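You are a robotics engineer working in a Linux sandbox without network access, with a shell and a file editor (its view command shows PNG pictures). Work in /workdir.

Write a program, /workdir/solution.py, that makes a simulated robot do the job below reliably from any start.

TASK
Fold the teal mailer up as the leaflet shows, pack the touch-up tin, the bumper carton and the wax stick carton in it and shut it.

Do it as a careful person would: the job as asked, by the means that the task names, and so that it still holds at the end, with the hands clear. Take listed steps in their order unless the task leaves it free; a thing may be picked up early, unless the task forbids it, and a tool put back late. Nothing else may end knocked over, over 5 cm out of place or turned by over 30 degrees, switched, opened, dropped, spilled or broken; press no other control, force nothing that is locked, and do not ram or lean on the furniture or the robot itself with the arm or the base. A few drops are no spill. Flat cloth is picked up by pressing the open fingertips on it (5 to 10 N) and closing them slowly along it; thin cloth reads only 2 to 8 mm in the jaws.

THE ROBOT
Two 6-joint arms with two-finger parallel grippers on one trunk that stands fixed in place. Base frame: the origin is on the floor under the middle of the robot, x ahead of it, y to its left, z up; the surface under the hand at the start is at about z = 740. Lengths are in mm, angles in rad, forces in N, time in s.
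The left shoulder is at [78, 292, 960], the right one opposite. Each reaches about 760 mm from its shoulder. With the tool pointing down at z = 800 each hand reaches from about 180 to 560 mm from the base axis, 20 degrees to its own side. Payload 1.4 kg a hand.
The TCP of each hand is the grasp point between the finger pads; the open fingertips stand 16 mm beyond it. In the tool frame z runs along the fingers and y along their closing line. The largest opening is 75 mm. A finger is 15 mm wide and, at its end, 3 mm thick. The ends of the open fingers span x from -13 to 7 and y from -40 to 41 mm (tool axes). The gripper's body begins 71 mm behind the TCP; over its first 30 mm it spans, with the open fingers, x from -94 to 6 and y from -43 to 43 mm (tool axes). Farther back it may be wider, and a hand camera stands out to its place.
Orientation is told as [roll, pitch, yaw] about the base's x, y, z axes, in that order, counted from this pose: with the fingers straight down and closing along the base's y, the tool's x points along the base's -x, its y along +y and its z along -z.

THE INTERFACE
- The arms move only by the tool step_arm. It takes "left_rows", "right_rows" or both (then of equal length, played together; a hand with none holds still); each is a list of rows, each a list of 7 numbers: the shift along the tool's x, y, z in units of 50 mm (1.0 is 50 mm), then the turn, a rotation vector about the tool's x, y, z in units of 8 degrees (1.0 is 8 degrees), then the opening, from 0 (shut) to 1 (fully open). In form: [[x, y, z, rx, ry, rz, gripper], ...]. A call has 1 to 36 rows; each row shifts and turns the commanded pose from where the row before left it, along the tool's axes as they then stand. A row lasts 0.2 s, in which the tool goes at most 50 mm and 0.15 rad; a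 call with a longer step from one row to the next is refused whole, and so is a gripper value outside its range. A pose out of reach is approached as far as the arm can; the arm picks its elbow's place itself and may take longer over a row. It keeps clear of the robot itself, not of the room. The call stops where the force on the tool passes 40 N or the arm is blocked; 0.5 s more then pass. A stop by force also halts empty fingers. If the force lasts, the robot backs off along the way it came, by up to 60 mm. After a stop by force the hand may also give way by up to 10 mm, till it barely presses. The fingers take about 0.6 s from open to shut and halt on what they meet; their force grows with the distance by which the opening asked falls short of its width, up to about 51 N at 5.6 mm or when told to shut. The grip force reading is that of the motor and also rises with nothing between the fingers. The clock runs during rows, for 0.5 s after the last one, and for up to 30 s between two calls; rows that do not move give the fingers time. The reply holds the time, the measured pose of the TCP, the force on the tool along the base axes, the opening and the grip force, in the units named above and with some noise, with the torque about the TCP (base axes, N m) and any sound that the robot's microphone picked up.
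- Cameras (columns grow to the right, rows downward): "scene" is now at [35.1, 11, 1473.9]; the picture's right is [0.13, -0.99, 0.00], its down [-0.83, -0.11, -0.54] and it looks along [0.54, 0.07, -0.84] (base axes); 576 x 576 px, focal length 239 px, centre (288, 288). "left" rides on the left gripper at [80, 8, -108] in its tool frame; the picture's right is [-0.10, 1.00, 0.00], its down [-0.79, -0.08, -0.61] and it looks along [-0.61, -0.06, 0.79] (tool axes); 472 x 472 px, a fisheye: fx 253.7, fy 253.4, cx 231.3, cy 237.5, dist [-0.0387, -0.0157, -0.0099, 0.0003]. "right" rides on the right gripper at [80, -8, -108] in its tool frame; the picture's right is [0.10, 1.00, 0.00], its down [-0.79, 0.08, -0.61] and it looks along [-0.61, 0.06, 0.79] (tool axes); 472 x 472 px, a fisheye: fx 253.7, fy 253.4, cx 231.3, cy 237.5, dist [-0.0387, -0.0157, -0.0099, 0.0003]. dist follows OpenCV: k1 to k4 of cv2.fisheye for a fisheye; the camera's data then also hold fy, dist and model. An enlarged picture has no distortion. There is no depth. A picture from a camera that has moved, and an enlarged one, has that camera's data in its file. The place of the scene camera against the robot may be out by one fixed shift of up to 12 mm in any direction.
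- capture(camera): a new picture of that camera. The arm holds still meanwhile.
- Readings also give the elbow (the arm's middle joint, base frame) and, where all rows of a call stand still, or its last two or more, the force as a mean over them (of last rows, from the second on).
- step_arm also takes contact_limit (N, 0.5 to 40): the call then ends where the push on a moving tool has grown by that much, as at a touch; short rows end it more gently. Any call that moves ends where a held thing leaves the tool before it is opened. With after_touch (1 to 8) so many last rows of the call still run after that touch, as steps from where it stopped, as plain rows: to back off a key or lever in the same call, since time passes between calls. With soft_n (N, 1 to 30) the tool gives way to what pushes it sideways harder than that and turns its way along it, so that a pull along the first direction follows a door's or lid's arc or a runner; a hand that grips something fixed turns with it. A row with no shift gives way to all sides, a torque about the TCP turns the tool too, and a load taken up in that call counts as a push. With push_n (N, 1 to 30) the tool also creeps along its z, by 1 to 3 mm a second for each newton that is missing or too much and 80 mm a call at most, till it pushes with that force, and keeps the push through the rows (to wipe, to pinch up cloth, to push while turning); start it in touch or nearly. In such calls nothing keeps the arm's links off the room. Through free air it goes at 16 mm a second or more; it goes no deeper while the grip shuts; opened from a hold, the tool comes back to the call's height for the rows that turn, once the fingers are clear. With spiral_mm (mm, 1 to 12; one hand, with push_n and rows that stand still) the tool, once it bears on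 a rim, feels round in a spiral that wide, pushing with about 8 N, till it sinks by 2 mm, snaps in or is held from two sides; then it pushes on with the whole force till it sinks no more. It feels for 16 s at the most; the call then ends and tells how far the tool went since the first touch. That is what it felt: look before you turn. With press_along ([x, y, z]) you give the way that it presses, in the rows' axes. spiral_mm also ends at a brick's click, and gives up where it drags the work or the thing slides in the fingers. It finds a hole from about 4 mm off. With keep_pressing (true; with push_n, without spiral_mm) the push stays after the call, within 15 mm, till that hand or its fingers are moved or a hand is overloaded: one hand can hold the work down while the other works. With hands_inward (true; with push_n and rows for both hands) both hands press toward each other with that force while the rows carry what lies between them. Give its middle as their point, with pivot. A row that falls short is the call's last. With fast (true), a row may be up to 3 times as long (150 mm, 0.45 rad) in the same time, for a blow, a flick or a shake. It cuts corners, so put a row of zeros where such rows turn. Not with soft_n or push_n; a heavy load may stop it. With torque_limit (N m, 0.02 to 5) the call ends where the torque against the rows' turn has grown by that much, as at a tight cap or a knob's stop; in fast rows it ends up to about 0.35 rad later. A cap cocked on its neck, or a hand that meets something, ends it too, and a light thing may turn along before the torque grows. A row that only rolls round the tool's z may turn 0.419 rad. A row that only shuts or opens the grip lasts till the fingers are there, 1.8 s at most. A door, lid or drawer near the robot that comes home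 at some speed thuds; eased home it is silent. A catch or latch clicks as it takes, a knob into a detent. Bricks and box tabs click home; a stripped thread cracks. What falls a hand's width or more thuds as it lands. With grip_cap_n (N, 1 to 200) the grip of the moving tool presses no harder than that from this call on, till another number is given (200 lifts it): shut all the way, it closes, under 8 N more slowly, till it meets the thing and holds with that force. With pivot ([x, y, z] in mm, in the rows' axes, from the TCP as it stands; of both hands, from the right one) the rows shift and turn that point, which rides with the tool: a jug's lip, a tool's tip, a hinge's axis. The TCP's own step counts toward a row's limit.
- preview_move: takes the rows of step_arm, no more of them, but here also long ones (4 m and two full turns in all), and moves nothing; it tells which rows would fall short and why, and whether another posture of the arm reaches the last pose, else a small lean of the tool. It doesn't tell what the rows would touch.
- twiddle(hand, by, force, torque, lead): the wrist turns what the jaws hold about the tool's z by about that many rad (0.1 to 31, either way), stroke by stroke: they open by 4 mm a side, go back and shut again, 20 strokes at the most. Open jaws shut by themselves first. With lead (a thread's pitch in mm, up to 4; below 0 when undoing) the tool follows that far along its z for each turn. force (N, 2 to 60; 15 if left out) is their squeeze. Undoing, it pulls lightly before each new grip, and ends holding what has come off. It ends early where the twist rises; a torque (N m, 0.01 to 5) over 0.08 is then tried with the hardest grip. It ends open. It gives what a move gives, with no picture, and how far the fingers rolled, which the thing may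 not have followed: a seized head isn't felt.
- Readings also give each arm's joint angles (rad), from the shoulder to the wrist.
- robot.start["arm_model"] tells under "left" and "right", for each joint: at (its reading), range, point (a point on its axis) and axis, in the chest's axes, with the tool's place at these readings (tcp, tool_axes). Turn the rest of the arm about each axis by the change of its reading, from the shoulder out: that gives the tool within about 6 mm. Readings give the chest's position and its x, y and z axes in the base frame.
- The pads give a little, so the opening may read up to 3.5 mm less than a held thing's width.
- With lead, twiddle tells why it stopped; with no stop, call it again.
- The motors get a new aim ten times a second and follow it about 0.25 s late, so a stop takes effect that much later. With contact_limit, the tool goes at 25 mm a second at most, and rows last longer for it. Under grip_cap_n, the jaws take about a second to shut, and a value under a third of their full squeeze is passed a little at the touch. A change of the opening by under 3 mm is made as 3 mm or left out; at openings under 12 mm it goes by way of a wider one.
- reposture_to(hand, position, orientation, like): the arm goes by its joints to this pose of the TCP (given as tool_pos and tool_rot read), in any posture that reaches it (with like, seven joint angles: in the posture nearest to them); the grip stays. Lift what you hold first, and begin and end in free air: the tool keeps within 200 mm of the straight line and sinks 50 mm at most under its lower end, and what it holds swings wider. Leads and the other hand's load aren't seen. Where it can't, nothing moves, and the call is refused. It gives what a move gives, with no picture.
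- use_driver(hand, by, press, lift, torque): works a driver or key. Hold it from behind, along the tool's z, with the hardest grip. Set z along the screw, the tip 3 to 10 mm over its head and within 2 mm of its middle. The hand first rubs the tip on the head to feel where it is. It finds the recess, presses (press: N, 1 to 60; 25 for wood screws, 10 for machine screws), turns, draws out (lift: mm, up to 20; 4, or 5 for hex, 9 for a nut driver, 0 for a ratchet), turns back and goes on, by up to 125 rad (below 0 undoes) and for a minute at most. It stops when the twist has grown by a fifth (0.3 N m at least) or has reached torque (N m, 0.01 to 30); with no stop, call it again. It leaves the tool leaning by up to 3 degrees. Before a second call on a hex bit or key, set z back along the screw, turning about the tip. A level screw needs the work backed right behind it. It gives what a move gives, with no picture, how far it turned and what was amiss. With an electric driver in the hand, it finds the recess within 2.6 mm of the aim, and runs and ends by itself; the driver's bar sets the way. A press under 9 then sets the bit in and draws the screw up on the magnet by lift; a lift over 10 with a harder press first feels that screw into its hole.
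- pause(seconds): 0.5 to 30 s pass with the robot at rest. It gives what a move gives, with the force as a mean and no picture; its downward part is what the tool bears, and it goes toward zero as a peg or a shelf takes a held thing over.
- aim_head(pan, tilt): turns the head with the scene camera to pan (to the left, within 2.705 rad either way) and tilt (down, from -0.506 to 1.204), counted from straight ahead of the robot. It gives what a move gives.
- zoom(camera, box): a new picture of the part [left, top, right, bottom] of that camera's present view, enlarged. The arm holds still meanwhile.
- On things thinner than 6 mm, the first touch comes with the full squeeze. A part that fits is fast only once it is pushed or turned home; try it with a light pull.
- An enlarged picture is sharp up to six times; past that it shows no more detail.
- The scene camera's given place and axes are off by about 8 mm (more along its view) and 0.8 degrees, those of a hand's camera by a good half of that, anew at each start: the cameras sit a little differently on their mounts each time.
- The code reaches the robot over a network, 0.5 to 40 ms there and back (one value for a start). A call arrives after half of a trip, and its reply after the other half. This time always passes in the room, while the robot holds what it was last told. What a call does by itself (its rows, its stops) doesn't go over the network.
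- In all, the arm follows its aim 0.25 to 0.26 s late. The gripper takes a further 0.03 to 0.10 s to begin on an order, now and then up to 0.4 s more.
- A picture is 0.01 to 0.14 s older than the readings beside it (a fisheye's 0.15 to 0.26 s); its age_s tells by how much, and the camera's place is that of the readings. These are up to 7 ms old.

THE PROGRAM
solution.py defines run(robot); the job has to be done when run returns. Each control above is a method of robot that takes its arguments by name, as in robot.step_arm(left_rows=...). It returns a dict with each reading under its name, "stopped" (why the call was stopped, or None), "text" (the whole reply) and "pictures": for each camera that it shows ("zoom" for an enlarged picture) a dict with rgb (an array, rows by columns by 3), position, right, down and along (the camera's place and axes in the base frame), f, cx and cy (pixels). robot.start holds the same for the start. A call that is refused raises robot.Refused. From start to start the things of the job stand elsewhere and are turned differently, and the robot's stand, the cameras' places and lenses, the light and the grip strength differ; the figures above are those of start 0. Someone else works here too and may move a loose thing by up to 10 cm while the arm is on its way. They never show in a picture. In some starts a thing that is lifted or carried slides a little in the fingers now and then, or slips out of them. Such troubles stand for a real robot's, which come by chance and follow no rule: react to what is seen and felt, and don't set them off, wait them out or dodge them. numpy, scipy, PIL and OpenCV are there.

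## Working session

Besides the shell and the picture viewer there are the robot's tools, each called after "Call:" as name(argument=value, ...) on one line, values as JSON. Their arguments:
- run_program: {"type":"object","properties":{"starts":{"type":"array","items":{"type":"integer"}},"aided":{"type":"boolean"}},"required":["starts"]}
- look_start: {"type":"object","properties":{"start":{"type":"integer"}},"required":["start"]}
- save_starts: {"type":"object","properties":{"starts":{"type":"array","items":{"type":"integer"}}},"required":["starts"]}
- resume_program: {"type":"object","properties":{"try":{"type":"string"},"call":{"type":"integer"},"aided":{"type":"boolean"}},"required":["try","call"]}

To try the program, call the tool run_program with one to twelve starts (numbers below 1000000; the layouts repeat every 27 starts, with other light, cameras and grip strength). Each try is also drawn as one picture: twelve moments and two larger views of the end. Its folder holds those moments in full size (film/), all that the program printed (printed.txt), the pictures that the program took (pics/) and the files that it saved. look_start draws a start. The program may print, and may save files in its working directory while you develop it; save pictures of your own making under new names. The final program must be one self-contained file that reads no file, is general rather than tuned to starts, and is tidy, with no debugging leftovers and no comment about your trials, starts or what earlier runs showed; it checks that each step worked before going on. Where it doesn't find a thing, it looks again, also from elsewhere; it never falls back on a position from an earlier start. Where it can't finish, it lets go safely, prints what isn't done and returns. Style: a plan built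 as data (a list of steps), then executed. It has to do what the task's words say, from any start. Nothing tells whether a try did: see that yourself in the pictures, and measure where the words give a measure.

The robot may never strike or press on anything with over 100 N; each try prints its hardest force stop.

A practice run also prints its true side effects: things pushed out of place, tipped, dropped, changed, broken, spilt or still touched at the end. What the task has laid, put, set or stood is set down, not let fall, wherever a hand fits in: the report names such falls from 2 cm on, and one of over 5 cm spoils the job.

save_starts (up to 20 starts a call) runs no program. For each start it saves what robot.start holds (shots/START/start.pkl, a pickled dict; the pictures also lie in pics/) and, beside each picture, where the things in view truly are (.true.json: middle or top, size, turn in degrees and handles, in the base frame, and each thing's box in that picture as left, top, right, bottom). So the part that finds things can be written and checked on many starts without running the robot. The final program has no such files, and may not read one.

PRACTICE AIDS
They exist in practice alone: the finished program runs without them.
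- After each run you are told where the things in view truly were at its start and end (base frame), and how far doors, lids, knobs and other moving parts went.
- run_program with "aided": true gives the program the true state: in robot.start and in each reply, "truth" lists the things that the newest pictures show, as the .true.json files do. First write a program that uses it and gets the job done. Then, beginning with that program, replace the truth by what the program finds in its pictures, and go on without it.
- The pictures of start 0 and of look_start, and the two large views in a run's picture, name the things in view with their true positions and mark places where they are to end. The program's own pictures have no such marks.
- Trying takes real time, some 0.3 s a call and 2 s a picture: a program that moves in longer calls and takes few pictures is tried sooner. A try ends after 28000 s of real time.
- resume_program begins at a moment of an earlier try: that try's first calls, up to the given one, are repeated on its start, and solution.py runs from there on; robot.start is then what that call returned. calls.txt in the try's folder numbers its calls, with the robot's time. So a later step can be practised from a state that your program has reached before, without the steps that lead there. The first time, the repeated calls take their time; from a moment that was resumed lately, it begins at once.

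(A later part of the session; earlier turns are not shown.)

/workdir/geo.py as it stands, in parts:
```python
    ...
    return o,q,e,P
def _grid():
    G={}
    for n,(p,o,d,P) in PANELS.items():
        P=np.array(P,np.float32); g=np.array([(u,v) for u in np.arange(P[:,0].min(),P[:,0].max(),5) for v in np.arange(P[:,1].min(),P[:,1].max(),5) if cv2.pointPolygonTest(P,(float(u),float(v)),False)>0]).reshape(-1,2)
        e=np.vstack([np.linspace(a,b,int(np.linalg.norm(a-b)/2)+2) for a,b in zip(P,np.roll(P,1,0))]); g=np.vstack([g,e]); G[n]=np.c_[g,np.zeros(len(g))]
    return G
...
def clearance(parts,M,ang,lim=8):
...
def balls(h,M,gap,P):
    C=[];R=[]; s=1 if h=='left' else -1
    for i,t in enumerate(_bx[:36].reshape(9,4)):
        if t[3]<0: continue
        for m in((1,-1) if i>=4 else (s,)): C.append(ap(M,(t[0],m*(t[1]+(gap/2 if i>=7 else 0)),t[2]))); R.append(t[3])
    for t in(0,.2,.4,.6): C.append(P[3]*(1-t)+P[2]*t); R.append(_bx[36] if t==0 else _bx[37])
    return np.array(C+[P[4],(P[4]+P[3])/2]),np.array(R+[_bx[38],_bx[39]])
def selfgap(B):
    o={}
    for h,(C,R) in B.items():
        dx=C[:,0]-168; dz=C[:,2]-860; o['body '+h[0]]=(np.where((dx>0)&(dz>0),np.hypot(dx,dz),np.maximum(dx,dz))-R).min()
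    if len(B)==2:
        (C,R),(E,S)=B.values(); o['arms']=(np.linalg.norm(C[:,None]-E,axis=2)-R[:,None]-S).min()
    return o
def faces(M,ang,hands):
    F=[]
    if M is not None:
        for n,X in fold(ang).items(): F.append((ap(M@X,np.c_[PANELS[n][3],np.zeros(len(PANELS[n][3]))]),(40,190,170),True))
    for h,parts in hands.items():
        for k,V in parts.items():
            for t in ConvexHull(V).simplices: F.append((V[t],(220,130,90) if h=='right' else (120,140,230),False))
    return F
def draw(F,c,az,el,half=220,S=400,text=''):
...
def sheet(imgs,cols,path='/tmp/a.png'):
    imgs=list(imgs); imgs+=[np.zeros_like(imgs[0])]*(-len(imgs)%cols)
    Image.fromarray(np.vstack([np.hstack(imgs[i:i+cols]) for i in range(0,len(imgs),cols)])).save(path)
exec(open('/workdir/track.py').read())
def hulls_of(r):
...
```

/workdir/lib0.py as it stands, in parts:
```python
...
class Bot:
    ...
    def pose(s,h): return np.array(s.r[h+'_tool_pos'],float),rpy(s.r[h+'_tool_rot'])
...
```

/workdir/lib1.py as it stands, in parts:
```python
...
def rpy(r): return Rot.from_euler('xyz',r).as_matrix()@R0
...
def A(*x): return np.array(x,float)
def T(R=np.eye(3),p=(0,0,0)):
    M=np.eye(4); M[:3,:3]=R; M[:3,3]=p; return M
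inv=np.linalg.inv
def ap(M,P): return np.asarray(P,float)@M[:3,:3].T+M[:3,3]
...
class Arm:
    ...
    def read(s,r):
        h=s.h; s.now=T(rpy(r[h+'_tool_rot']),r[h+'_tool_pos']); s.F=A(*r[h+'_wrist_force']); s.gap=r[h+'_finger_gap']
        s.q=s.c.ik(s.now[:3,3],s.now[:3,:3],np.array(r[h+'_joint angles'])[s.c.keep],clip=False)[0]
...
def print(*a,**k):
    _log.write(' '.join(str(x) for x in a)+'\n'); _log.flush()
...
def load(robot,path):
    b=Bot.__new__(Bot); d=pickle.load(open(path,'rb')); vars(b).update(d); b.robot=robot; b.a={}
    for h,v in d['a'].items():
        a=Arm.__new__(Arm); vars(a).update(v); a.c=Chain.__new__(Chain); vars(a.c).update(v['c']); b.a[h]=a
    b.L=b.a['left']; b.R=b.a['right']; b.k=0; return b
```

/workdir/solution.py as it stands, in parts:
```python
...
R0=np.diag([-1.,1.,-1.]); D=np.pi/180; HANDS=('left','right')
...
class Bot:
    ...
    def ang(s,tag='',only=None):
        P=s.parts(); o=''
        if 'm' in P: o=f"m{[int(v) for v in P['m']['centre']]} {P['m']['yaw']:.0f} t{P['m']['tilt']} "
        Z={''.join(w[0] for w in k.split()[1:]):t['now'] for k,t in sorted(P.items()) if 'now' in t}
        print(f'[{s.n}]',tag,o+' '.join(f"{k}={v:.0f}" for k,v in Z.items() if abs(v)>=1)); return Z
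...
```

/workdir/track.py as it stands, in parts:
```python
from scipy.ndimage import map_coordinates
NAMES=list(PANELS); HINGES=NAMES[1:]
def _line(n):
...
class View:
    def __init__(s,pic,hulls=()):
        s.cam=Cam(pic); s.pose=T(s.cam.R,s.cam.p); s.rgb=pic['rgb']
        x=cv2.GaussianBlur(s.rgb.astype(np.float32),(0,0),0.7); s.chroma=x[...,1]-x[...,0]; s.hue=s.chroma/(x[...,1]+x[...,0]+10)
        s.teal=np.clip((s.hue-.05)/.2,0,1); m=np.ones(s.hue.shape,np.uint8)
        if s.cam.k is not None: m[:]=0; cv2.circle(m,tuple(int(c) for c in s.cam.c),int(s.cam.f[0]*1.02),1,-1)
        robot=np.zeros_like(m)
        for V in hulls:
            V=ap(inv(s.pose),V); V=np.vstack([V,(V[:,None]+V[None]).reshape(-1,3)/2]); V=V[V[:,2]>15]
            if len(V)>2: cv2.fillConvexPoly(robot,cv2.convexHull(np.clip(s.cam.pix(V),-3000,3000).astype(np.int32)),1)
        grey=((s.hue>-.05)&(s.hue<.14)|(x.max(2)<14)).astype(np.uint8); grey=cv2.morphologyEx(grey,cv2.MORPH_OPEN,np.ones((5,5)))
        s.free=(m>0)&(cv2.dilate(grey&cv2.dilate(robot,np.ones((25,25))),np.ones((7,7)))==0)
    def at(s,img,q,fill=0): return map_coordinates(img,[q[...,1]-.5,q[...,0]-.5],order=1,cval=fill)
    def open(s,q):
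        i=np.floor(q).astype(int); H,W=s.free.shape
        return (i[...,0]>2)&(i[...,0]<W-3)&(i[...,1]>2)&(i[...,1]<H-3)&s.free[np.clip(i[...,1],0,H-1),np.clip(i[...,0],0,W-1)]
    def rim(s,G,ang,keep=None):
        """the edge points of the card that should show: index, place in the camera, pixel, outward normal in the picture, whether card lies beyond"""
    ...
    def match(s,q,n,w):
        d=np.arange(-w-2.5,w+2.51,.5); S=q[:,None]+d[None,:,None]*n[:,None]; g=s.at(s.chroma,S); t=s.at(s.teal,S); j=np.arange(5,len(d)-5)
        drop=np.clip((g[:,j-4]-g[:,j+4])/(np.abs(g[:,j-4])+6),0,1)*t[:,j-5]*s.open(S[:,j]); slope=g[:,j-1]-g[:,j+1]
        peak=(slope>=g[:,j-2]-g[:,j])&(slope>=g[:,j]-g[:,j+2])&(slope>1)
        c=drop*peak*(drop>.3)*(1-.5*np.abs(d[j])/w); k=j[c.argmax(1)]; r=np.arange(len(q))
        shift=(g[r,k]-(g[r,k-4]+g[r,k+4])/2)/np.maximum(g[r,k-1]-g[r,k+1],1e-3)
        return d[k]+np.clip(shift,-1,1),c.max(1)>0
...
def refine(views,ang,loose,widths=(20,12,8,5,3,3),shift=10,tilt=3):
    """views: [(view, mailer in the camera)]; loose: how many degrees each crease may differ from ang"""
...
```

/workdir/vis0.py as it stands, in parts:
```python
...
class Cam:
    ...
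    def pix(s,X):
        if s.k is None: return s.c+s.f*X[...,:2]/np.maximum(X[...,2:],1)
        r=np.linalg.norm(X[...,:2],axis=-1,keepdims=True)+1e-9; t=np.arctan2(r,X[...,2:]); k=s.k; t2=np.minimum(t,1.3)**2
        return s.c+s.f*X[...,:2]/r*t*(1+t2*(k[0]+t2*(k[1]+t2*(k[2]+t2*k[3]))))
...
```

View /tmp/a.png

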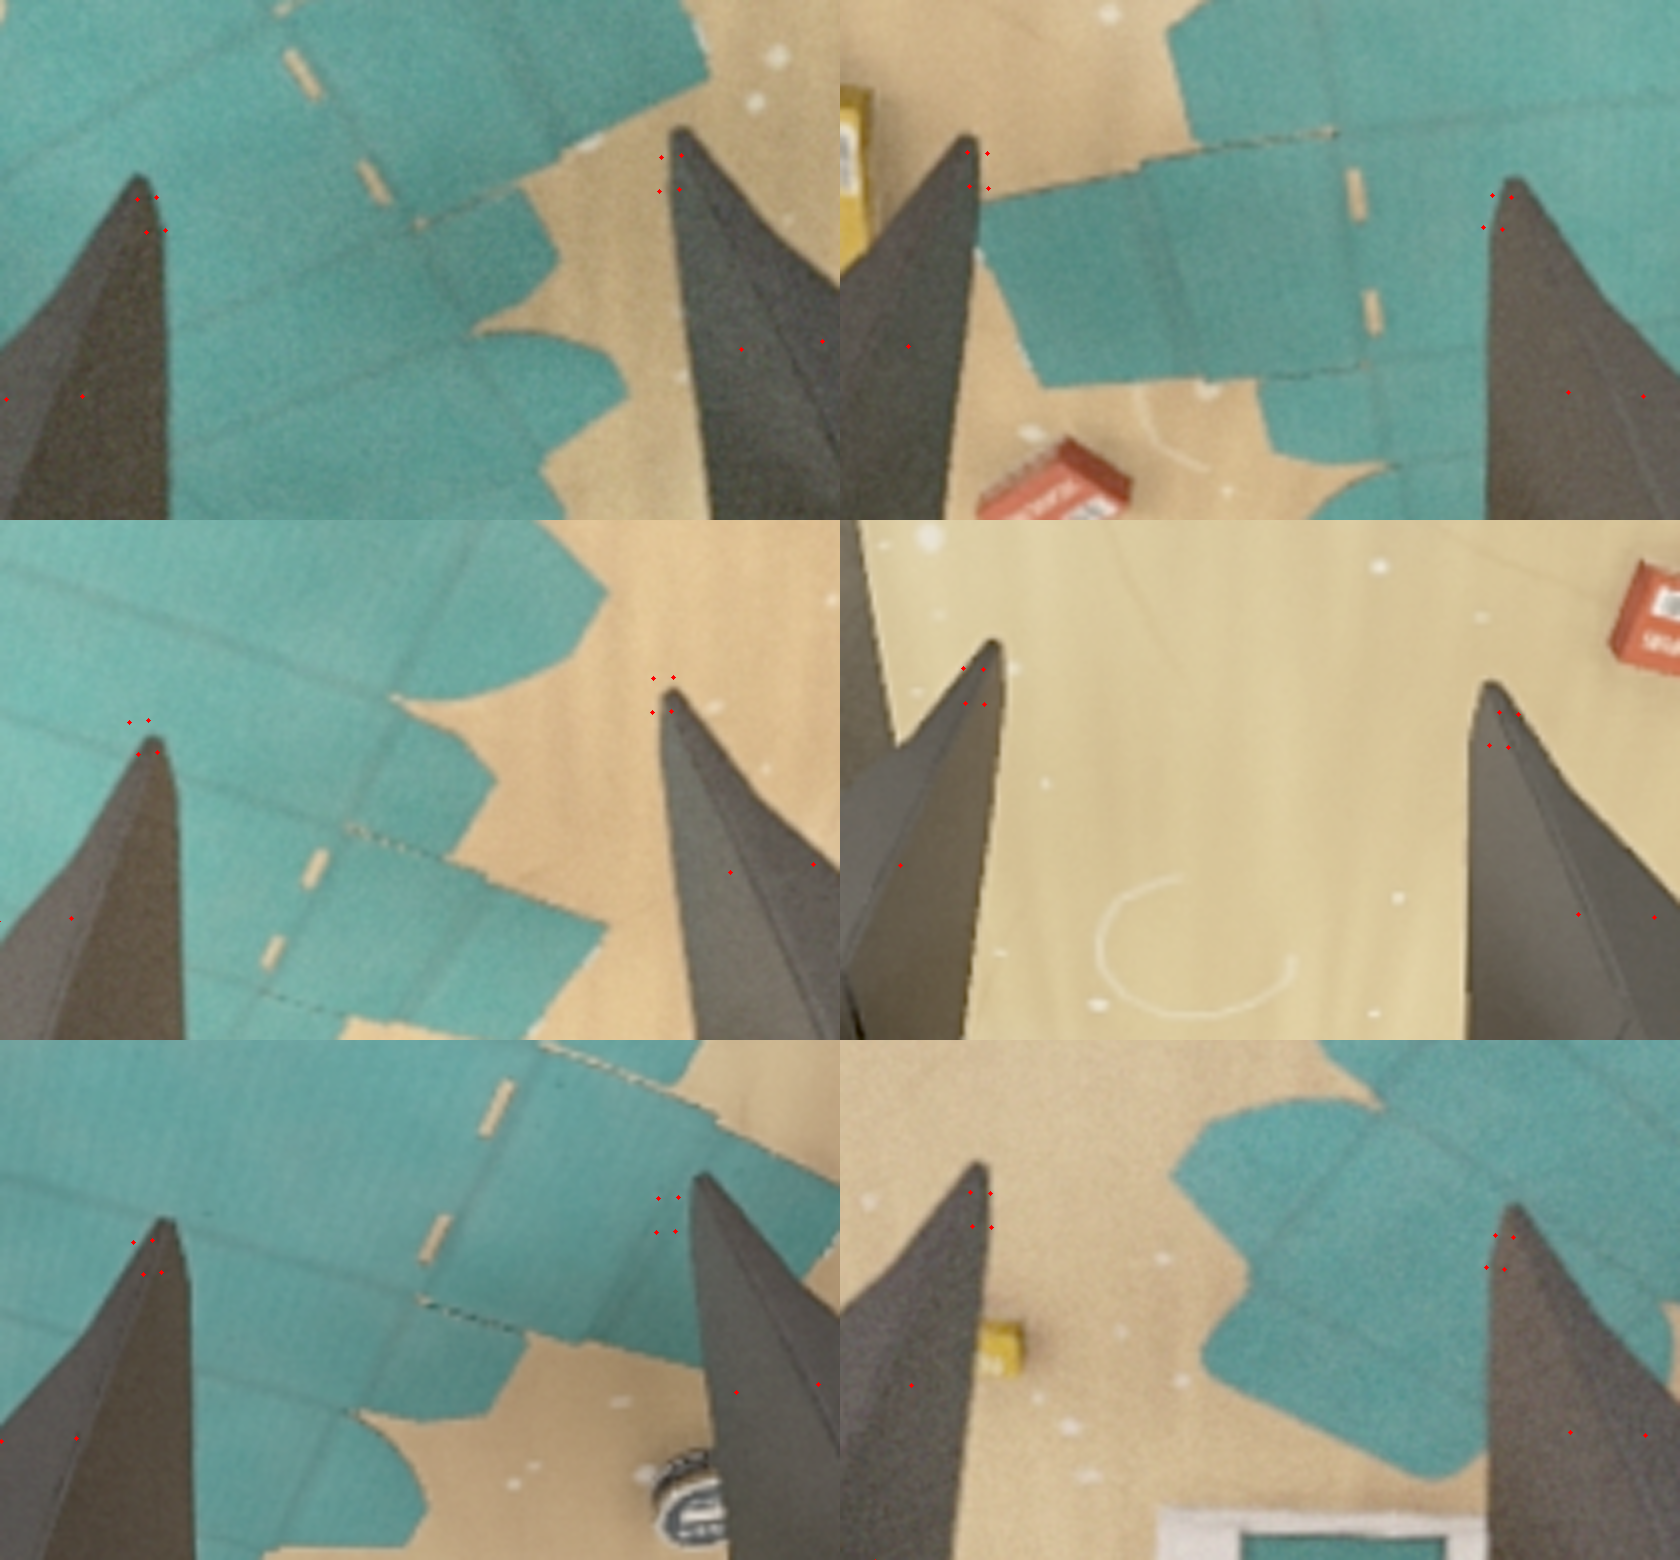

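```bash
cd /workdir; cat > mount.py <<'EOF'
TIP_OUTLINES={-1:[(-19,27),(-2.2,1.3),(0,0),(2.4,1.5),(6.7,17),(7.2,40)],1:[(0,40),(-2.9,8),(-2.3,1.5),(0,0),(2.3,1.3),(22,28.5)]}
TIP_APEX=(3,39,15.5)
def nominal_mount(h,r):
    c=Cam(r['pictures'][h]); return inv(T(rpy(r[h+'_tool_rot']),r[h+'_tool_pos']))@T(c.R,c.p)
def find_mount(h,pic,E):
    """the hand camera's place in the tool frame, from where the open fingertips show"""
    c=Cam(pic); g=np.log(cv2.GaussianBlur(pic['rgb'][...,1].astype(np.float32),(0,0),.6)+10); s=1 if h=='left' else -1; tips=[]; seen=[]; worst=9
    for m in(-1,1):
        O=np.array(TIP_OUTLINES[m*s],float)*(s,1); P=[];N=[]
        for a,b in zip(O,O[1:]):
            L=np.linalg.norm(b-a); k=int(min(L/2+3,10)); P+=list(a+(b-a)*((np.arange(k)+.5)/k)[:,None]); N+=[A(b[1]-a[1],a[0]-b[0])/L*s]*k
        P=np.array(P); N=np.array(N); tip=A(*TIP_APEX)*(1,m,1); q=c.pix(ap(inv(E),tip))
        for span,step in((20,1),(1,.1)):
            d=np.arange(-span,span+.01,step); Q=q+np.stack(np.meshgrid(d,d),-1).reshape(-1,2); S=Q[:,None]+P-.5
            e=np.clip(map_coordinates(g,(S+N).T[::-1],order=1)-map_coordinates(g,(S-N).T[::-1],order=1),-.2,.9).mean(0); q=Q[e.argmax()]
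        tips.append(tip); seen.append(q); worst=min(worst,e.max())
    f=least_squares(lambda t:(c.pix(ap(inv(T(p=t)@E),tips))-seen).ravel(),np.zeros(3))
    return T(p=f.x)@E,worst,np.abs(f.fun).max()
EOF
cat >> geo.py <<'EOF'
from scipy.optimize import least_squares
exec(open('/workdir/mount.py').read())
EOF
cat > an11.py <<'EOF'
from geo import *
Z={h:[] for h in HANDS}
for s in range(20):
  r=pickle.load(open(f'shots/{s}/start.pkl','rb')); o=[]
  for h in HANDS:
    E=nominal_mount(h,r); F,w,e=find_mount(h,r['pictures'][h],E); d=F[:3,3]-A(80,8 if h=='left' else -8,-108); Z[h].append(d); o+=[E[:3,3],d,round(w,2),round(e,1)]
  print(s,*o)
for h in HANDS: print(np.mean(Z[h],0),np.std(Z[h],0))
EOF
python3 an11.py
```

```text
0 [  80.3    7.1 -107.7] [-5.  -1.5  2.1] 0.53 0.9 [  79.8   -7.8 -107.8] [-5.2  0.4  3.5] 0.52 0.4
1 [  78.9    7.6 -107.5] [-2.5  4.6 -8. ] 0.62 0.6 [  80.    -8.3 -108. ] [ 0.6 -1.3 -1.6] 0.48 0.0
2 [  80.3    8.1 -107.5] [-5.2  3.4 -0.8] 0.62 0.3 [  79.6   -7.3 -108.2] [-8.2 -2.3  7.4] 0.52 0.0
3 [  80.     8.3 -107.6] [-0.7 -0.4 -1.1] 0.32 0.1 [  79.5   -7.9 -108.1] [-4.8 -3.2 -4.7] 0.53 0.7
4 [  80.1    7.3 -107.3] [-1.9  5.2  2.7] 0.41 0.3 [  80.1   -7.7 -108. ] [ 0.8 -0.5 -0.1] 0.48 0.1
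5 [  79.7    7.2 -107.6] [ 2.  -1.1  1.2] 0.54 0.0 [  80.2   -8.  -108.1] [1.3 6.4 1.1] 0.42 0.2
6 [  78.8    7.9 -107.7] [ 5.3  4.9 -5.1] 0.51 0.4 [  79.6   -8.1 -108.2] [-13.3   3.4  10.8] 0.48 0.5
7 [  79.5    8.2 -107.3] [ 3.7  4.4 -3.3] 0.62 0.4 [  79.4   -8.  -107.9] [-3.6  1.2  0.8] 0.61 0.1
8 [  80.3    8.6 -107.4] [ 3.9 -1.  -0.3] 0.6 0.9 [  77.6   -7.7 -105.6] [-0.2 -0.2 -9.5] 0.72 0.0
9 [  80.7    7.7 -107.2] [-4.4  4.1 -1.1] 0.64 0.1 [  80.1   -7.2 -108.1] [-1.3 -0.5 -3.2] 0.45 0.1
10 [  80.5    7.5 -107.4] [ 0.9 -0.5  0.8] 0.45 0.7 [  79.9   -7.5 -108.2] [ 2.9 -0.9  0.7] 0.53 0.3
11 [  80.8    7.8 -107.3] [-9.  -1.5 12.2] 0.32 0.4 [  80.    -7.3 -108.3] [-6.9  2.3  6.4] 0.62 0.2
12 [  80.3    7.8 -107.4] [-10.1  -6.3  12.1] 0.4 0.1 [  80.    -7.9 -108. ] [-2.5  2.   7. ] 0.44 0.5
13 [  79.3    8.2 -107.4] [ 4.7 -1.3 -3.8] 0.62 0.1 [  79.7   -8.  -108.2] [-1.   2.3  1.8] 0.52 0.2
14 [  79.     8.1 -107.7] [-1.  -2.8  3.3] 0.58 0.3 [  79.3   -8.1 -108. ] [-12.7  -2.8   6.4] 0.4 1.1
15 [  79.     7.7 -107.5] [-2.  -6.8 -0.4] 0.44 0.3 [  79.9   -8.1 -107.9] [-11.9   1.3   8.3] 0.44 0.3
16 [  80.2    7.2 -107.6] [-8.   3.6  5.1] 0.61 0.4 [  80.1   -7.6 -107.8] [ 1.6 -1.8 -1.4] 0.51 0.3
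17 [  79.1    7.  -107.4] [-5.1 -2.7 -0.5] 0.45 0.5 [  79.8   -8.3 -108.2] [-9.7 -0.7  0.5] 0.39 0.1
18 [  80.2    8.2 -107.4] [-3.8 -4.6  1.6] 0.38 0.5 [  79.9   -7.7 -108.1] [-5.2  0.2  0.1] 0.41 0.5
19 [  80.3    8.1 -107.2] [-4.8 -1.4  8.1] 0.51 0.2 [  79.9   -7.2 -107.9] [ 5.1 -2.6 -1.1] 0.49 0.1
[-2.1 -0.1  1.2] [4.4 3.6 5. ]
[-3.7  0.1  1.7] [5.3 2.3 4.8]
```

```bash
cd /workdir; sed -i 's/TIP_APEX=(3,39,15.5)/TIP_APEX=(5.3,39,14.6)/' mount.py
cat > base.py <<'EOF'
import math, re, itertools, pickle, time
import cv2, numpy as np
from PIL import Image
from scipy.ndimage import map_coordinates
from scipy.optimize import least_squares
from scipy.spatial.transform import Rotation as Rot
np.set_printoptions(precision=1,suppress=True,linewidth=170,legacy='1.25')
D=np.pi/180; HANDS=('left','right'); SIDE={'left':-1,'right':1}; OTHER={'left':'right','right':'left'}; R0=np.diag([-1.,1.,-1.]); TABLE=740
inv=np.linalg.inv; norm=np.linalg.norm
def A(*x): return np.array(x,float)
def rv(R): return Rot.from_matrix(R).as_rotvec()
def vr(v): return Rot.from_rotvec(v).as_matrix()
def rz(a): return vr(A(0,0,a*D))
def ry(a): return vr(A(0,a*D,0))
def rx(a): return vr(A(a*D,0,0))
def rpy(r): return Rot.from_euler('xyz',r).as_matrix()@R0
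def T(R=np.eye(3),p=(0,0,0)):
    M=np.eye(4); M[:3,:3]=R; M[:3,3]=p; return M
def ap(M,P): return np.asarray(P,float)@M[:3,:3].T+M[:3,3]
def mix(M,N,t): return T(M[:3,:3]@vr(t*rv(M[:3,:3].T@N[:3,:3])),M[:3,3]+t*(N[:3,3]-M[:3,3]))
def ori(cam,lean=0,to=0):
    """camera side towards azimuth cam; fingers lean by `lean` so that they point towards azimuth `to`"""
    return vr(A(np.sin(to*D),-np.cos(to*D),0)*lean*D)@rz(cam-180)@R0
def flat(x,y,yaw): return T(rz(yaw),(x,y,TABLE))
def yaw_of(M): return math.atan2(M[1,0],M[0,0])/D
def level(M): return flat(M[0,3],M[1,3],yaw_of(M))
def cs(a): return A(math.cos(a*D),math.sin(a*D))
def rodr(a,t):
    K=np.array([[0,-a[2],a[1]],[a[2],0,-a[0]],[-a[1],a[0],0]])
    return np.eye(3)+np.sin(t)*K+(1-np.cos(t))*K@K
class Chain:
    def __init__(s,m,chest=(0,0,960)):
        s.keep=k=[i for i,r in enumerate(m['range']) if r[1]>r[0]]
        s.q0=np.array(m['at'])[k]; s.lim=np.array(m['range'])[k]
        s.pt=np.array(m['point'])[k]+chest; s.ax=np.array(m['axis'])[k]; s.ax/=norm(s.ax,axis=1)[:,None]
        s.tcp=np.array(m['tcp'])+chest; s.R=Rot.from_matrix(np.array(m['tool_axes']).T).as_matrix()
    def fk(s,q):
        R=np.eye(3); t=np.zeros(3); ax=[];P=[]
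        for a,p,d in zip(s.ax,s.pt,q-s.q0):
            ax.append(R@a); P.append(R@p+t)
            r=rodr(a,d); t=t+R@(p-r@p); R=R@r
        p=R@s.tcp+t; ax=np.array(ax); P=np.array(P)
        return T(R@s.R,p),np.vstack([np.cross(ax,p-P).T,ax.T]),P
    def ik(s,M,q,n=60,clip=True):
        q=np.array(q,float); w=A(1,1,1,200,200,200)
        for i in range(n):
            N,J,_=s.fk(q); e=w*np.r_[M[:3,3]-N[:3,3],rv(M[:3,:3]@N[:3,:3].T)]
            if norm(e)<0.02: break
            J=J*w[:,None]; d=np.linalg.solve(J.T@J+4*np.eye(6),J.T@e); q=q+d*min(1,0.4/np.abs(d).max())
            if clip: q=np.clip(q,s.lim[:,0],s.lim[:,1])
        return q,norm(e)
class Cam:
    def __init__(s,pic):
        s.pic=pic; s.p=np.array(pic['position'],float)
        s.R=Rot.from_matrix(np.array([pic['right'],pic['down'],pic['along']],float).T).as_matrix()
        s.f=np.array([pic['f'],pic.get('fy',pic['f'])]); s.c=np.array([pic['cx'],pic['cy']]); s.k=pic.get('dist')
    def pix(s,X):
        if s.k is None: return s.c+s.f*X[...,:2]/np.maximum(X[...,2:],1)
        r=norm(X[...,:2],axis=-1,keepdims=True)+1e-9; t=np.arctan2(r,X[...,2:]); k=s.k; t2=np.minimum(t,1.3)**2
        return s.c+s.f*X[...,:2]/r*t*(1+t2*(k[0]+t2*(k[1]+t2*(k[2]+t2*k[3]))))
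    def proj(s,P): return s.pix((P-s.p)@s.R)
def boxp(x,y,z): return np.array(list(itertools.product(x,y,z)),float)
def cyl(a,b,r,n=8):
    a=A(*a);b=A(*b);d=(b-a)/norm(b-a);e=np.cross(d,A(.3,.5,.8));e/=norm(e);f=np.cross(d,e)
    return np.array([p+r*(np.cos(t)*e+np.sin(t)*f) for p in(a,b) for t in np.arange(n)*2*np.pi/n])
def handparts(h,gap):
    s=-SIDE[h]; o={}
    for m,n in((1,'f+'),(-1,'f-')):
        sec=[boxp(x,(0,t),(z,)) for x,t,z in(((-2,5),3,16),((-32,6),10,-28),((-62,6),24,-57))]
        for k in(0,1): o[n+str(k)]=(np.vstack(sec[k:k+2])+A(0,gap/2,0))*A(1,m,1)
        o[n+'2']=(boxp((-82,6),(0,24),(-57,-71))+A(0,gap/2,0))*A(1,m,1)
    o['rail']=boxp((-88,5),(-43,43),(-68,-88)); o['motor']=cyl((-43.5,0,-88),(-43.5,0,-190),29); o['lump']=boxp((-94,-65),(-13,13),(-85,-112))
    o['stalk']=cyl((-20,0,-132),(85,8*s,-118),6,4); o['cam']=boxp((-12,12),(-12,12),(-24,0))@ry(-37.7).T+A(80,8*s,-108)
    return o
def armparts(h,chain,q,gap):
    M,J,P=chain.fk(q); o={k:ap(M,v) for k,v in handparts(h,gap).items()}; ax=J[3:].T; w=ap(M,(-43.5,0,-185))
    e=ax[4]*np.sign((w-P[3])@ax[4]); c=w+M[:3,2]*6
    o['wrist']=cyl(c+e*32,c+e*92,36); o['wrist2']=cyl(w-e*45,w+e*45,25); o['pitch']=cyl(P[3]-ax[3]*33,P[3]+ax[3]*33,33); o['fore']=cyl(P[2],P[3],30); o['upper']=cyl(P[1],P[2],35)
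    return o
EOF
python3 - <<'EOF'
s=open('/workdir/track.py').read()
s=s.replace("from scipy.ndimage import map_coordinates\n","")
s=s.replace("def __init__(s,pic,hulls=()):\n        s.cam=Cam(pic); s.pose=T(s.cam.R,s.cam.p);","def __init__(s,pic,hulls=(),own=(),pose=None):\n        s.cam=Cam(pic); s.pose=T(s.cam.R,s.cam.p) if pose is None else pose;")
old=s[s.index("        robot=np.zeros_like(m)"):s.index("    def at(s,img")]
new='''        grey=((s.hue>-.09)&(s.hue<.14)|(x.max(2)<14)).astype(np.uint8); grey=cv2.morphologyEx(grey,cv2.MORPH_OPEN,np.ones((5,5)))
        robot=grey&cv2.dilate(s.cover(hulls),np.ones((25,25)))|s.cover(own)
        s.free=(m>0)&(cv2.dilate(robot,np.ones((7,7)))==0)
    def cover(s,hulls):
        m=np.zeros(s.hue.shape,np.uint8)
        for V in hulls:
            V=ap(inv(s.pose),V); V=np.vstack([V,(V[:,None]+V[None]).reshape(-1,3)/2]); V=V[V[:,2]>15]
            if len(V)>2: cv2.fillConvexPoly(m,cv2.convexHull(np.clip(s.cam.pix(V),-3000,3000).astype(np.int32)),1)
        return m
'''
open('/workdir/track.py','w').write(s.replace(old,new))
s=open('/workdir/mount.py').read()
a=s.index("def nominal_mount"); b=s.index("def find_mount")
s=s[:a]+'''def nominal_mount(h):
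    s=-SIDE[h]; return T(Rot.from_matrix(np.array([[-.097*s,.995,0],[-.787,-.077*s,-.612],[-.609,-.06*s,.791]]).T).as_matrix(),(80,8*s,-108))
'''+s[b:]
open('/workdir/mount.py','w').write(s)
EOF
cat > bot.py <<'EOF'
TIP=A(2,0,16)
class Way:
    """a waypoint of the right hand in the mailer's frame (the left hand takes its mirror image)"""
    def __init__(s,p,R,g=None,f=None,tip=TIP,ang=None,step=25):
        s.p,s.R,s.g,s.f,s.tip,s.ang,s.step=A(*p),R,g,f,A(*tip),ang,step
    def of(s,h):
        m=A(SIDE[h],1,1); t=A(1,SIDE[h],1); R=m[:,None]*s.R*t
        return T(R,s.p*m-R@(s.tip*t)),s.tip*t,(A(*s.f)*m if s.f is not None else np.zeros(3))
class Arm:
    DP=A(8,22,13,13,15,14)*1e-3; DM=-A(8,27,18,16,18,14)*1e-3; K=A(80,80,80,12,10,10)
    def __init__(s,h,r):
        s.h=h; s.c=Chain(r['arm_model'][h]); s.read(r); s.mount=nominal_mount(h); s.frame=np.eye(4)
        s.cmd=s.now.copy(); s.sent=s.now.copy(); s.want=s.now.copy(); s.qd=s.q.copy(); s.off=np.zeros(6); s.g=s.gap/75; s.load=np.zeros(3); s.tip=TIP
    def read(s,r):
        h=s.h; s.now=T(rpy(r[h+'_tool_rot']),r[h+'_tool_pos']); s.F=A(*r[h+'_wrist_force']); s.gap=r[h+'_finger_gap']
        s.q=s.c.ik(s.now,np.array(r[h+'_joint angles'])[s.c.keep],clip=False)[0]
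    def row(s,g):
        qc=s.qd+s.off
        if s.load.any():
            M,J,_=s.c.fk(s.qd); qc=qc+(J[:3].T@s.load+J[3:].T@np.cross(M[:3,:3]@s.tip,s.load))/1000/s.K
        d=inv(s.cmd)@s.c.fk(np.clip(qc,s.c.lim[:,0]+.01,s.c.lim[:,1]-.01))[0]
        k=min(1,49/(norm(d[:3,3])+1e-9),0.148/(norm(rv(d[:3,:3]))+1e-9))
        t=d[:3,3]*k; w=rv(d[:3,:3])*k; s.cmd=s.cmd@T(vr(w),t); s.g=g
        return [*map(float,t/50),*map(float,w/(8*D)),float(np.clip(g,0,1))]
    def follow(s,M,g):
        q,e=s.c.ik(M,s.qd); d=q-s.qd; s.qd=q; s.want=M
        if e>2: log('UNREACH',s.h,M[:3,3],round(e),q/D)
        s.off=np.where(d>0,np.minimum(s.off+d*8,np.maximum(s.DP,s.off)),np.maximum(s.off+d*8,np.minimum(s.DM,s.off)))
        return s.row(g)
    def trim(s):
        e=s.qd-s.q; lag=s.off+e
        s.off=np.clip(np.where(e>.0012,np.maximum(lag,s.DP),np.where(e<-.0012,np.minimum(lag,s.DM),s.off)),s.DM*2,s.DP*2)
        return s.row(s.g)
    def still(s): return [0]*6+[s.g]
    def where(s): return ap(inv(s.frame)@s.now,s.tip)*A(SIDE[s.h],1,1)
    def miss(s): return s.frame[:3,:3].T@(ap(s.now,s.tip)-ap(s.want,s.tip))*A(SIDE[s.h],1,1)
    def parts(s): return armparts(s.h,s.c,s.q,s.gap)
class Bot:
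    def __init__(s,robot):
        s.robot=robot; s.r=robot.start; s.truth=s.r.get('truth',[]); s.a={h:Arm(h,s.r) for h in HANDS}; s.n=0; s.k=0; s.ang={h:0. for h in HINGES}; s.M=np.eye(4)
    def place(s,M):
        s.M=M
        for a in s.a.values(): a.frame=M
    def take(s,r):
        s.n+=1; s.r=r; s.truth=r.get('truth',s.truth)
        for a in s.a.values(): a.read(r)
        trace(s)
    def play(s,rows):
        for i in range(0,len(next(iter(rows.values()))),36):
            part={h:rows[h][i:i+36] for h in rows}
            r=s.robot.step_arm(**{h+'_rows':part[h] for h in rows}); s.take(r)
            short={h:re.search(r'row (\d+):.*?short by ([\d.]+) mm and ([\d.]+) rad',r.get(h+' hand out of reach, approached as far as the arm can','')) for h in rows}
            last=min([int(m[1]) for m in short.values() if m]+[99])
            for h in rows:
                a=s.a[h]
                for k,x in enumerate(part[h][:last]):
                    t=A(*x[:3])*50; w=A(*x[3:6])*8*D; f=1
                    if short[h] and k==last-1:
                        f=1-(float(short[h][2])/norm(t) if norm(t)>100*norm(w) else float(short[h][3])/(norm(w)+1e-9))
                    a.sent=a.sent@T(vr(w*max(f,0)),t*max(f,0))
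                if r['stopped']: a.sent=a.now.copy()
            if last<99 or r['stopped']:
                for h in rows:
                    a=s.a[h]; a.cmd=a.sent.copy(); a.want=a.now.copy(); a.qd=a.q.copy(); a.off=a.c.ik(a.cmd,a.q)[0]-a.q; a.load=np.zeros(3)
                return False
        return True
    def go(s,h,*ways,hold=1,trim=0,frame=None):
        """h: a hand, 'both', or {hand: waypoints}"""
        ways=h if isinstance(h,dict) else {k:ways for k in(HANDS if h=='both' else (h,))}
        rows={k:[] for k in ways}
        for i in range(max(map(len,ways.values()))):
            legs={}; n=1
            for k,w in ways.items():
                w=w[min(i,len(w)-1)]; a=s.a[k]; F=a.frame if frame is None else frame; N,tip,f=w.of(k); N=F@N; d=inv(a.want)@N
                n=max(n,math.ceil(norm(ap(d,tip)-tip)/w.step-.01),math.ceil(norm(rv(d[:3,:3]))/D/6-.01)); a.tip=tip
                legs[k]=(a.want@T(p=tip),N@T(p=tip),a.g,a.g if w.g is None else w.g,a.load,F[:3,:3]@f,dict(s.ang),w.ang or {})
            for j in range(1,n+1):
                t=j/n
                for k,(M,N,g0,g1,f0,f1,a0,a1) in legs.items():
                    a=s.a[k]; a.load=f0+(f1-f0)*t; rows[k].append(a.follow(mix(M,N,t)@T(p=-a.tip),g0+(g1-g0)*t))
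                    for c,x in a1.items():
                        c=c if c in a0 else k+' '+c; s.ang[c]=a0[c]+(x-a0[c])*t
                planned(s)
        for k in ways: rows[k]+=[s.a[k].row(s.a[k].g) for _ in range(hold)]
        if not s.play(rows): return False
        for i in range(trim):
            bad=[k for k in ways if norm(s.a[k].miss())>1]
            if not bad: break
            s.play({k:[s.a[k].trim(),s.a[k].still()] for k in bad})
        return True
    def wait(s,t): s.take(s.robot.pause(seconds=t))
    def picture(s,h):
        r=s.robot.capture(camera=h); s.n+=1; s.truth=r.get('truth',s.truth); return r['pictures'][h]
    def view(s,h):
        a=s.a[h]; own=a.parts()
        return View(s.picture(h),s.a[OTHER[h]].parts().values(),[v for k,v in own.items() if k[0]=='f' and k!='fore' or k in('rail','motor')],a.now@a.mount)
    def calibrate(s,h,pic):
        E,sharp,miss=find_mount(h,pic,nominal_mount(h))
        if sharp>.25 and miss<1.5: s.a[h].mount=E
        log('mount',h,E[:3,3],round(sharp,2),round(miss,1))
    def sight(s,h,tag='',**loose):
        a=s.a[h]; v=s.view(h); loose={k.replace('_',' '):x for k,x in loose.items()}; L={c:(.5 if abs(x)<1 else 3) for c,x in s.ang.items()}
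        for k,x in loose.items(): L[k if k in L else h+' '+k]=x
        r=refine([(v,inv(v.pose)@a.frame)],s.ang,L); old=a.frame
        if r['count']>40 and r['share']>.45:
            a.frame=v.pose@r['G'][0]; s.M=level(a.frame)
            for c in HINGES:
                if L[c]>1 and r['sure'][c]<.7*L[c]: s.ang[c]=r['ang'][c]
        sighted(s,h,v,r,old,tag); return r
EOF
cat > dev.py <<'EOF'
_log=open('log.txt','w'); _trace=[]
def log(*a): _log.write(' '.join(str(x) for x in a)+'\n'); _log.flush()
def planned(b): pass
def abbr(k): return ''.join(w[0] for w in k.split()) if ' ' in k else k
def truth_of(truth):
    P={t['name']:t for t in truth}; m=P.get('teal mailer')
    return m and flat(*m['centre'][:2],m['yaw']),{short(k):t['now'] for k,t in P.items() if 'now' in t}
def trace(b):
    r=b.r; odd=[k[:30]+':'+str(v)[:150] for k,v in r.items() if not(k.startswith(('left_','right_','chest','head','left joints','right joints','stop')) or k in('text','clock','pictures','truth'))]
    if r['stopped'] or odd: log('!!',b.n,r['stopped'] or '',*odd)
    M,Z=truth_of(b.truth); b.tang=dict(getattr(b,'tang',{}),**Z)
    if M is not None: b.tM=M
    _trace.append(dict(n=b.n,M=getattr(b,'tM',None),ang=dict(b.tang),q={h:(a.q,a.gap,a.frame) for h,a in b.a.items()})); pickle.dump(_trace,open('trace.pkl','wb'))
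def tell(b,tag='',*hs):
    M,Z=truth_of(b.truth); m=[t for t in b.truth if t['name']=='teal mailer']
    o=f"m{[int(x) for x in m[0]['centre']]}{m[0]['yaw']:.0f}"+(f" tilt{m[0]['tilt']}" if m[0]['tilt'] else '') if m else ''
    last=getattr(b,'told',{}); b.told=dict(last,**Z)
    log(f'[{b.n}]',tag,o,*[f"{abbr(k)}={x:.0f}" for k,x in sorted(Z.items()) if abs(x-last.get(k,0))>=1],*[f"| {h[0]} {b.a[h].where()} e{b.a[h].miss()} g{b.a[h].gap:.0f}" for h in hs])
def overlay(v,G,ang,k=1):
    im=(255*(v.rgb/255)**.75).astype(np.uint8); im[~v.free]=im[~v.free]*.8; im=cv2.resize(im,None,fx=k,fy=k); i,P,q,n,b,X=v.rim(G,ang); d,ok=v.match(q,n,3)
    for p,g,o in zip(q,ok&(abs(d)<1.3),v.open(q)):
        if o: cv2.circle(im,tuple((p*k).astype(int)),1,(255,255,0) if g else (255,0,0),-1)
    return im
def sighted(b,h,v,r,old,tag):
    b.k+=1; a=b.a[h]; im=overlay(v,r['G'][0],r['ang']); cv2.putText(im,f'{b.n} {h[0]} {tag}',(3,16),0,.55,(255,255,255),1); Image.fromarray(im).save(f'v{b.n:03d}.png')
    Z=truth_of(b.truth)[1]; p=ap(a.now,a.tip)
    pickle.dump(dict(pic=v.cam.pic,pose=v.pose,free=v.free,old=old,G=r['G'][0],ang=r['ang'],tang=dict(getattr(b,'tang',{}),**Z),h=h),open(f'v{b.n:03d}.pkl','wb'))
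    log(f'[{b.n}] see',h[0],tag,r['count'],round(r['share'],2),ap(inv(a.frame),p)-ap(inv(old),p),*[f"{abbr(k)}:{b.ang[k]:.0f}/{x:.0f}" for k,x in Z.items() if abs(b.ang[k]-x)>2])
def snap(b,P=(0,0,60),half=220):
    if not hasattr(b,'sc'): b.sc=b.picture('scene')
    c=Cam(b.sc); P=ap(b.M,P); u,v=c.proj(P); w=c.f[0]*half/norm(P-c.p); b.n+=1
    Image.fromarray(b.robot.zoom(camera='scene',box=[float(x) for x in(u-w,v-w,u+w,v+w)])['pictures']['zoom']['rgb']).save(f'v{b.n:03d}.png')
def save(b,name):
    d=dict(vars(b),robot=None,a={h:dict(vars(a),c=vars(a.c)) for h,a in b.a.items()}); pickle.dump(d,open(name+'.ck','wb')); log('SAVED',name,b.n)
def load(robot,path):
    b=Bot.__new__(Bot); d=pickle.load(open(path,'rb')); vars(b).update(d); b.robot=robot; b.a={}
    for h,v in d['a'].items():
        a=Arm.__new__(Arm); vars(a).update(v); a.c=Chain.__new__(Chain); vars(a.c).update(v['c']); b.a[h]=a
    return b
EOF
cat > mk.sh <<'EOF'
#!/bin/bash
cd /workdir; cat base.py card.py track.py mount.py bot.py steps.py dev.py "$@" > solution.py
EOF
python3 - <<'EOF'
g=open('/workdir/geo.py').read()
keep=g[g.index("def _grid"):g.index("exec(open('/workdir/track.py')")]
head='''import os,sys
_cwd=os.getcwd(); os.chdir('/tmp')
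for _f in 'base card track mount bot steps dev'.split(): exec(compile(open(f'/workdir/{_f}.py').read(),_f,'exec'))
os.chdir(_cwd); log=print
from scipy.spatial import ConvexHull
START=pickle.load(open('/workdir/shots/0/start.pkl','rb'))
'''
dry='''
class Fake:
    """follows every command exactly"""
    start=START
    def step_arm(s,**k): return s.pause()
    def pause(s,**k): return {'stopped':None}
FRAMES=[]
def dry(fn,M=flat(375,0,-90),ang={},pre=None,every=2,lim=4,ok=()):
    global planned,tell,snap,save
    b=Bot(Fake()); b.place(M); b.ang.update(ang); worst={}; cnt=[0]
    def take(r):
        b.n+=1
        for a in b.a.values(): a.now=a.want; a.q=a.qd; a.gap=a.g*75
    def check(b):
        cnt[0]+=1
        if cnt[0]%every: return
        B={}
        for h,a in b.a.items():
            W,J,P=a.c.fk(a.qd); B[h]=balls(h,W,a.g*75,P); parts=armparts(h,a.c,a.qd,a.g*75)
            for (k,n),d in clearance(parts,a.frame,b.ang,lim).items():
                if not(k[0]+k[-1]=='f0' and (n in ok or n.split(' ',1)[-1] in ok)): worst[h[0]+':'+k+'/'+abbr(n)]=min(d,worst.get(h[0]+':'+k+'/'+abbr(n),99))
            m=np.minimum(a.qd-a.c.lim[:,0],a.c.lim[:,1]-a.qd)/D
            if m.min()<5: k=f'{h[0]}:J{m.argmin()+1}'; worst[k]=min(m.min(),worst.get(k,99))
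            x=max(V[:,0].max() for V in parts.values())
            if x>600: worst[h[0]+':far']=max(x,worst.get(h[0]+':far',0))
        for k,d in selfgap(B).items():
            if d<20: worst[k]=min(d,worst.get(k,99))
    def shot(tag): FRAMES.append((tag,faces(b.M,b.ang,{h:{k:v for k,v in armparts(h,a.c,a.qd,a.g*75).items() if k!='upper'} for h,a in b.a.items()}),b.M))
    def tell_(b,tag='',*h):
        if worst: print(tag,*[f'{k}={d:.0f}' for k,d in worst.items()])
        worst.clear(); shot(str(tag))
    b.take=take; b.sight=lambda h,tag='',**k:tell_(b,'see '+tag); tell=tell_; snap=save=lambda *a,**k:None; planned=lambda b:None
    if pre: pre(b)
    planned=check; fn(b); tell_(b,'end'); return b
def show(idx=None,az=140,el=25,cols=4,half=230,S=380,c=(0,0,90)):
    fr=FRAMES if idx is None else [FRAMES[i] for i in idx]
    sheet([draw(F,ap(M,c),az,el,half,S,t) for t,F,M in fr],cols)
'''
open('/workdir/geo.py','w').write(head+keep+dry)
EOF
cat > steps.py <<'EOF'
PARK=Way((235,-40,170),ori(270,15,150))
def park(b,h='both'): b.go(h,PARK)
def edge_grip(lean_in,lean_on): return rx(lean_on)@ori(270,lean_in,180)
def pry(b,hinge,end,v,top,lean_on,creases):
    """both hands take opposite edges of the flat card between the inner faces of their outer fingers and bend them up"""
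    R=edge_grip(7,lean_on); tip=(3,-37.5,16); r=end-hinge
    def W(u,z,f=None,**k): return Way((u,v,z),R,1,f,tip,**k)
    b.go('both',W(end+8,90),W(end+8,22),hold=2)
    for h in HANDS: b.sight(h,'pry')
    b.go('both',W(end+6,8,step=7),W(end+6,-1,(0,0,-2),step=3),hold=2); tell(b,'down',*HANDS)
    b.go('both',W(end,-1,(-8,0,-1),step=1.5),hold=2); tell(b,'in',*HANDS)
    def on(a): c,s=cs(a); k=7-3*a/top; return W(hinge+r*c,r*s,(-k*c,0,-k*s*.6),step=4,ang={n:a/len(creases) for n in creases})
    b.go('both',*[on(a) for a in np.linspace(5,top,8)],hold=4); tell(b,'up',*HANDS)
    c,s=cs(top); b.go('both',W(hinge+r*c+6,r*s,step=3),W(end+20,r*s+25,ang={n:top*.35/len(creases) for n in creases})); tell(b,'pried')
def anchor(b,h,p,R,gap,force=22,over=90):
    up=-R[:,2]; b.go(h,Way(A(*p,0)+up*over,R,gap/75),Way(A(*p,0)+up*25,R),hold=2); b.sight(h,'anchor')
    b.go(h,Way(A(*p,3)+up*6,R,step=8),Way((*p,2),R,f=(0,0,-force/3),step=3),Way((*p,2),R,f=(0,0,-force*2/3)),Way((*p,2),R,f=(0,0,-force))); b.hold=(h,p,R); tell(b,'held',h)
def let_go(b,over=90):
    h,p,R=b.hold; up=-R[:,2]; b.go(h,Way((*p,2),R,f=(0,0,-8)),Way((*p,3),R),Way(A(*p,0)+up*over,R))
def back_way(a,off=0,u=None,**k):
    r=np.interp(a,(0,40,120,150),(132,125,125,105)); c,s=cs(a); yaw=np.interp(a,(0,40,110,150),(0,15,15,0))
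    u=np.interp(a,(0,8,50),(128,120,80)) if u is None else u; off=off+5
    return Way((u,56.5+r*c+off*s,max(5,r*s-off*c)),rz(yaw)@ori(270,58,180),0,**k)
def raise_back(b,top,secs):
    h='right'; now=b.ang['back']
    if now<10:
        b.go(h,Way((200,150,80),ori(270,45,180),0),Way((175,190,14),ori(270,58,180)),hold=2,trim=1); b.sight(h,'wing',wing=8)
        b.go(h,Way((165,190,5),ori(270,58,180),step=6),Way((135,190,5),ori(270,58,180),step=6)); tell(b,'under',h)
    else:
        b.go(h,back_way(now,15,200),back_way(now,15,170),hold=2); b.sight(h,'lid',back=8); now=b.ang['back']; b.go(h,back_way(now,15))
    for lo,hi in((now,45),(45,90),(90,125),(125,top)):
        if now<hi<=top and lo<hi: b.go(h,*[back_way(a,ang={'back':a}) for a in np.linspace(max(lo,now),hi,10)[1:]]); tell(b,round(hi),h)
    b.sight(h,'over',back=12,lid=8); b.wait(secs); tell(b,'waited',h); rest=top*.55
    b.go(h,*[back_way(a,ang={'back':max(a,rest)}) for a in np.linspace(top,rest-12,8)[1:]],back_way(rest-12,0,180),hold=2); b.sight(h,'rest',back=10); tell(b,'rest')
EOF
cat > d1.py <<'EOF'
import geo; from geo import *
def f(b):
    pry(b,92.4,152.5,190,48,22,['wing']); park(b); anchor(b,'left',(-0+212,-35),ori(270),68); raise_back(b,160,8)
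dry(f,M=flat(365,0,-90),pre=park,ok=('wing','inner','top','lid')); show([0,4,7,8,10,12,13,16])
EOF
time python3 d1.py
```

```text
see pry l:far=608 r:far=608
down l:far=608 r:far=608
in l:far=608 r:far=608
up l:far=608 r:far=608
pried l:far=608 r:far=608
held l:f-0/lo=2
UNREACH right [ 557.  -188.6  762.5] 18 [-3.1 97.4  6.5 81.  32.1 -5.8]
see wing l:f-0/lo=2 r:far=637 r:J3=5
UNREACH right [ 557.  -185.2  759.5] 17 [-2.8 97.7  6.5 80.1 32.1 -5.2]
UNREACH right [ 557.  -181.9  756.5] 16 [-2.4 98.   6.5 79.2 32.1 -4.5]
UNREACH right [ 557.  -178.6  753.5] 16 [-2.1 98.4  6.5 78.4 32.1 -3.8]
UNREACH right [ 557.  -172.6  753.5] 14 [-1.4 98.4  6.5 77.3 32.  -2.7]
UNREACH right [ 557.  -166.6  753.5] 11 [-0.8 89.4 24.9 66.9 32.  -1.5]
UNREACH right [ 557.  -160.6  753.5] 8 [ -0.2 101.9   2.   78.9  32.   -0.2]
UNREACH right [ 557.  -154.6  753.5] 6 [  0.5 103.7   2.   79.7  32.    1. ]
UNREACH right [ 557.  -148.6  753.5] 5 [  1.1 104.7   2.   79.6  32.    2.3]
under l:f-0/lo=2 r:J3=0 r:far=640 r:rail/table=-28 r:f+1/table=-5 r:f+2/table=3 r:f-1/table=-14 r:f-2/table=-17 r:motor/table=2
UNREACH right [ 555.  -136.5  754.9] 11 [  2.5 100.4   2.   76.4  32.    1.3]
UNREACH right [ 553.5 -131.5  766.2] 16 [ 3.2 99.2  2.  79.6 32.  -0.9]
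UNREACH right [ 551.1 -126.6  777.1] 20 [ 3.9 98.   2.  82.7 32.  -3.1]
UNREACH right [ 547.7 -121.8  787.7] 23 [ 4.6 96.8  2.  85.6 32.1 -5.3]
UNREACH right [ 543.5 -116.9  797.9] 25 [ 5.3 95.8  2.  88.  32.2 -7.5]
UNREACH right [ 538.4 -112.   807.5] 24 [ 6.1 94.8  2.  88.  32.4 -9.6]
UNREACH right [ 532.5 -107.   816.6] 24 [  6.8  93.8   2.   88.   32.5 -11.6]
UNREACH right [ 525.9 -102.1  825. ] 26 [  7.6  92.9   2.   88.   32.7 -13.5]
UNREACH right [518.9 -97.4 833.3] 21 [  8.2  92.    2.   88.   32.6 -12.5]
45 l:f-0/lo=2 r:f+1/rw=-10 r:f-1/rw=-6 r:J3=0 r:far=638 r:J4=0 r:f+2/rw=-4 r:f-2/rw=1
UNREACH right [511.1 -92.6 841. ] 14 [  8.8  91.1   2.   88.   32.5 -11.4]
UNREACH right [502.7 -92.6 848. ] 11 [  9.   84.2  14.6  88.   32.5 -11.2]
90 l:f-0/lo=2 r:f+1/rw=-3 r:f+2/rw=2 r:J3=0 r:far=634 r:f-1/rw=4 r:J4=1
125 l:f-0/lo=2 l:f-2/lw=3
160 l:f-0/lo=2 l:f-2/lw=3 l:f-1/lw=4
UNREACH right [ 462.  -192.6  868.6] 24 [ -2.1  67.4  44.8  88.   35.8 -30.1]
see rest l:f-0/lo=2 l:f-1/lw=3 l:f-2/lw=3 r:J4=0 r:far=605
real	0m4.343s
user	0m4.290s
sys	0m0.070s
```

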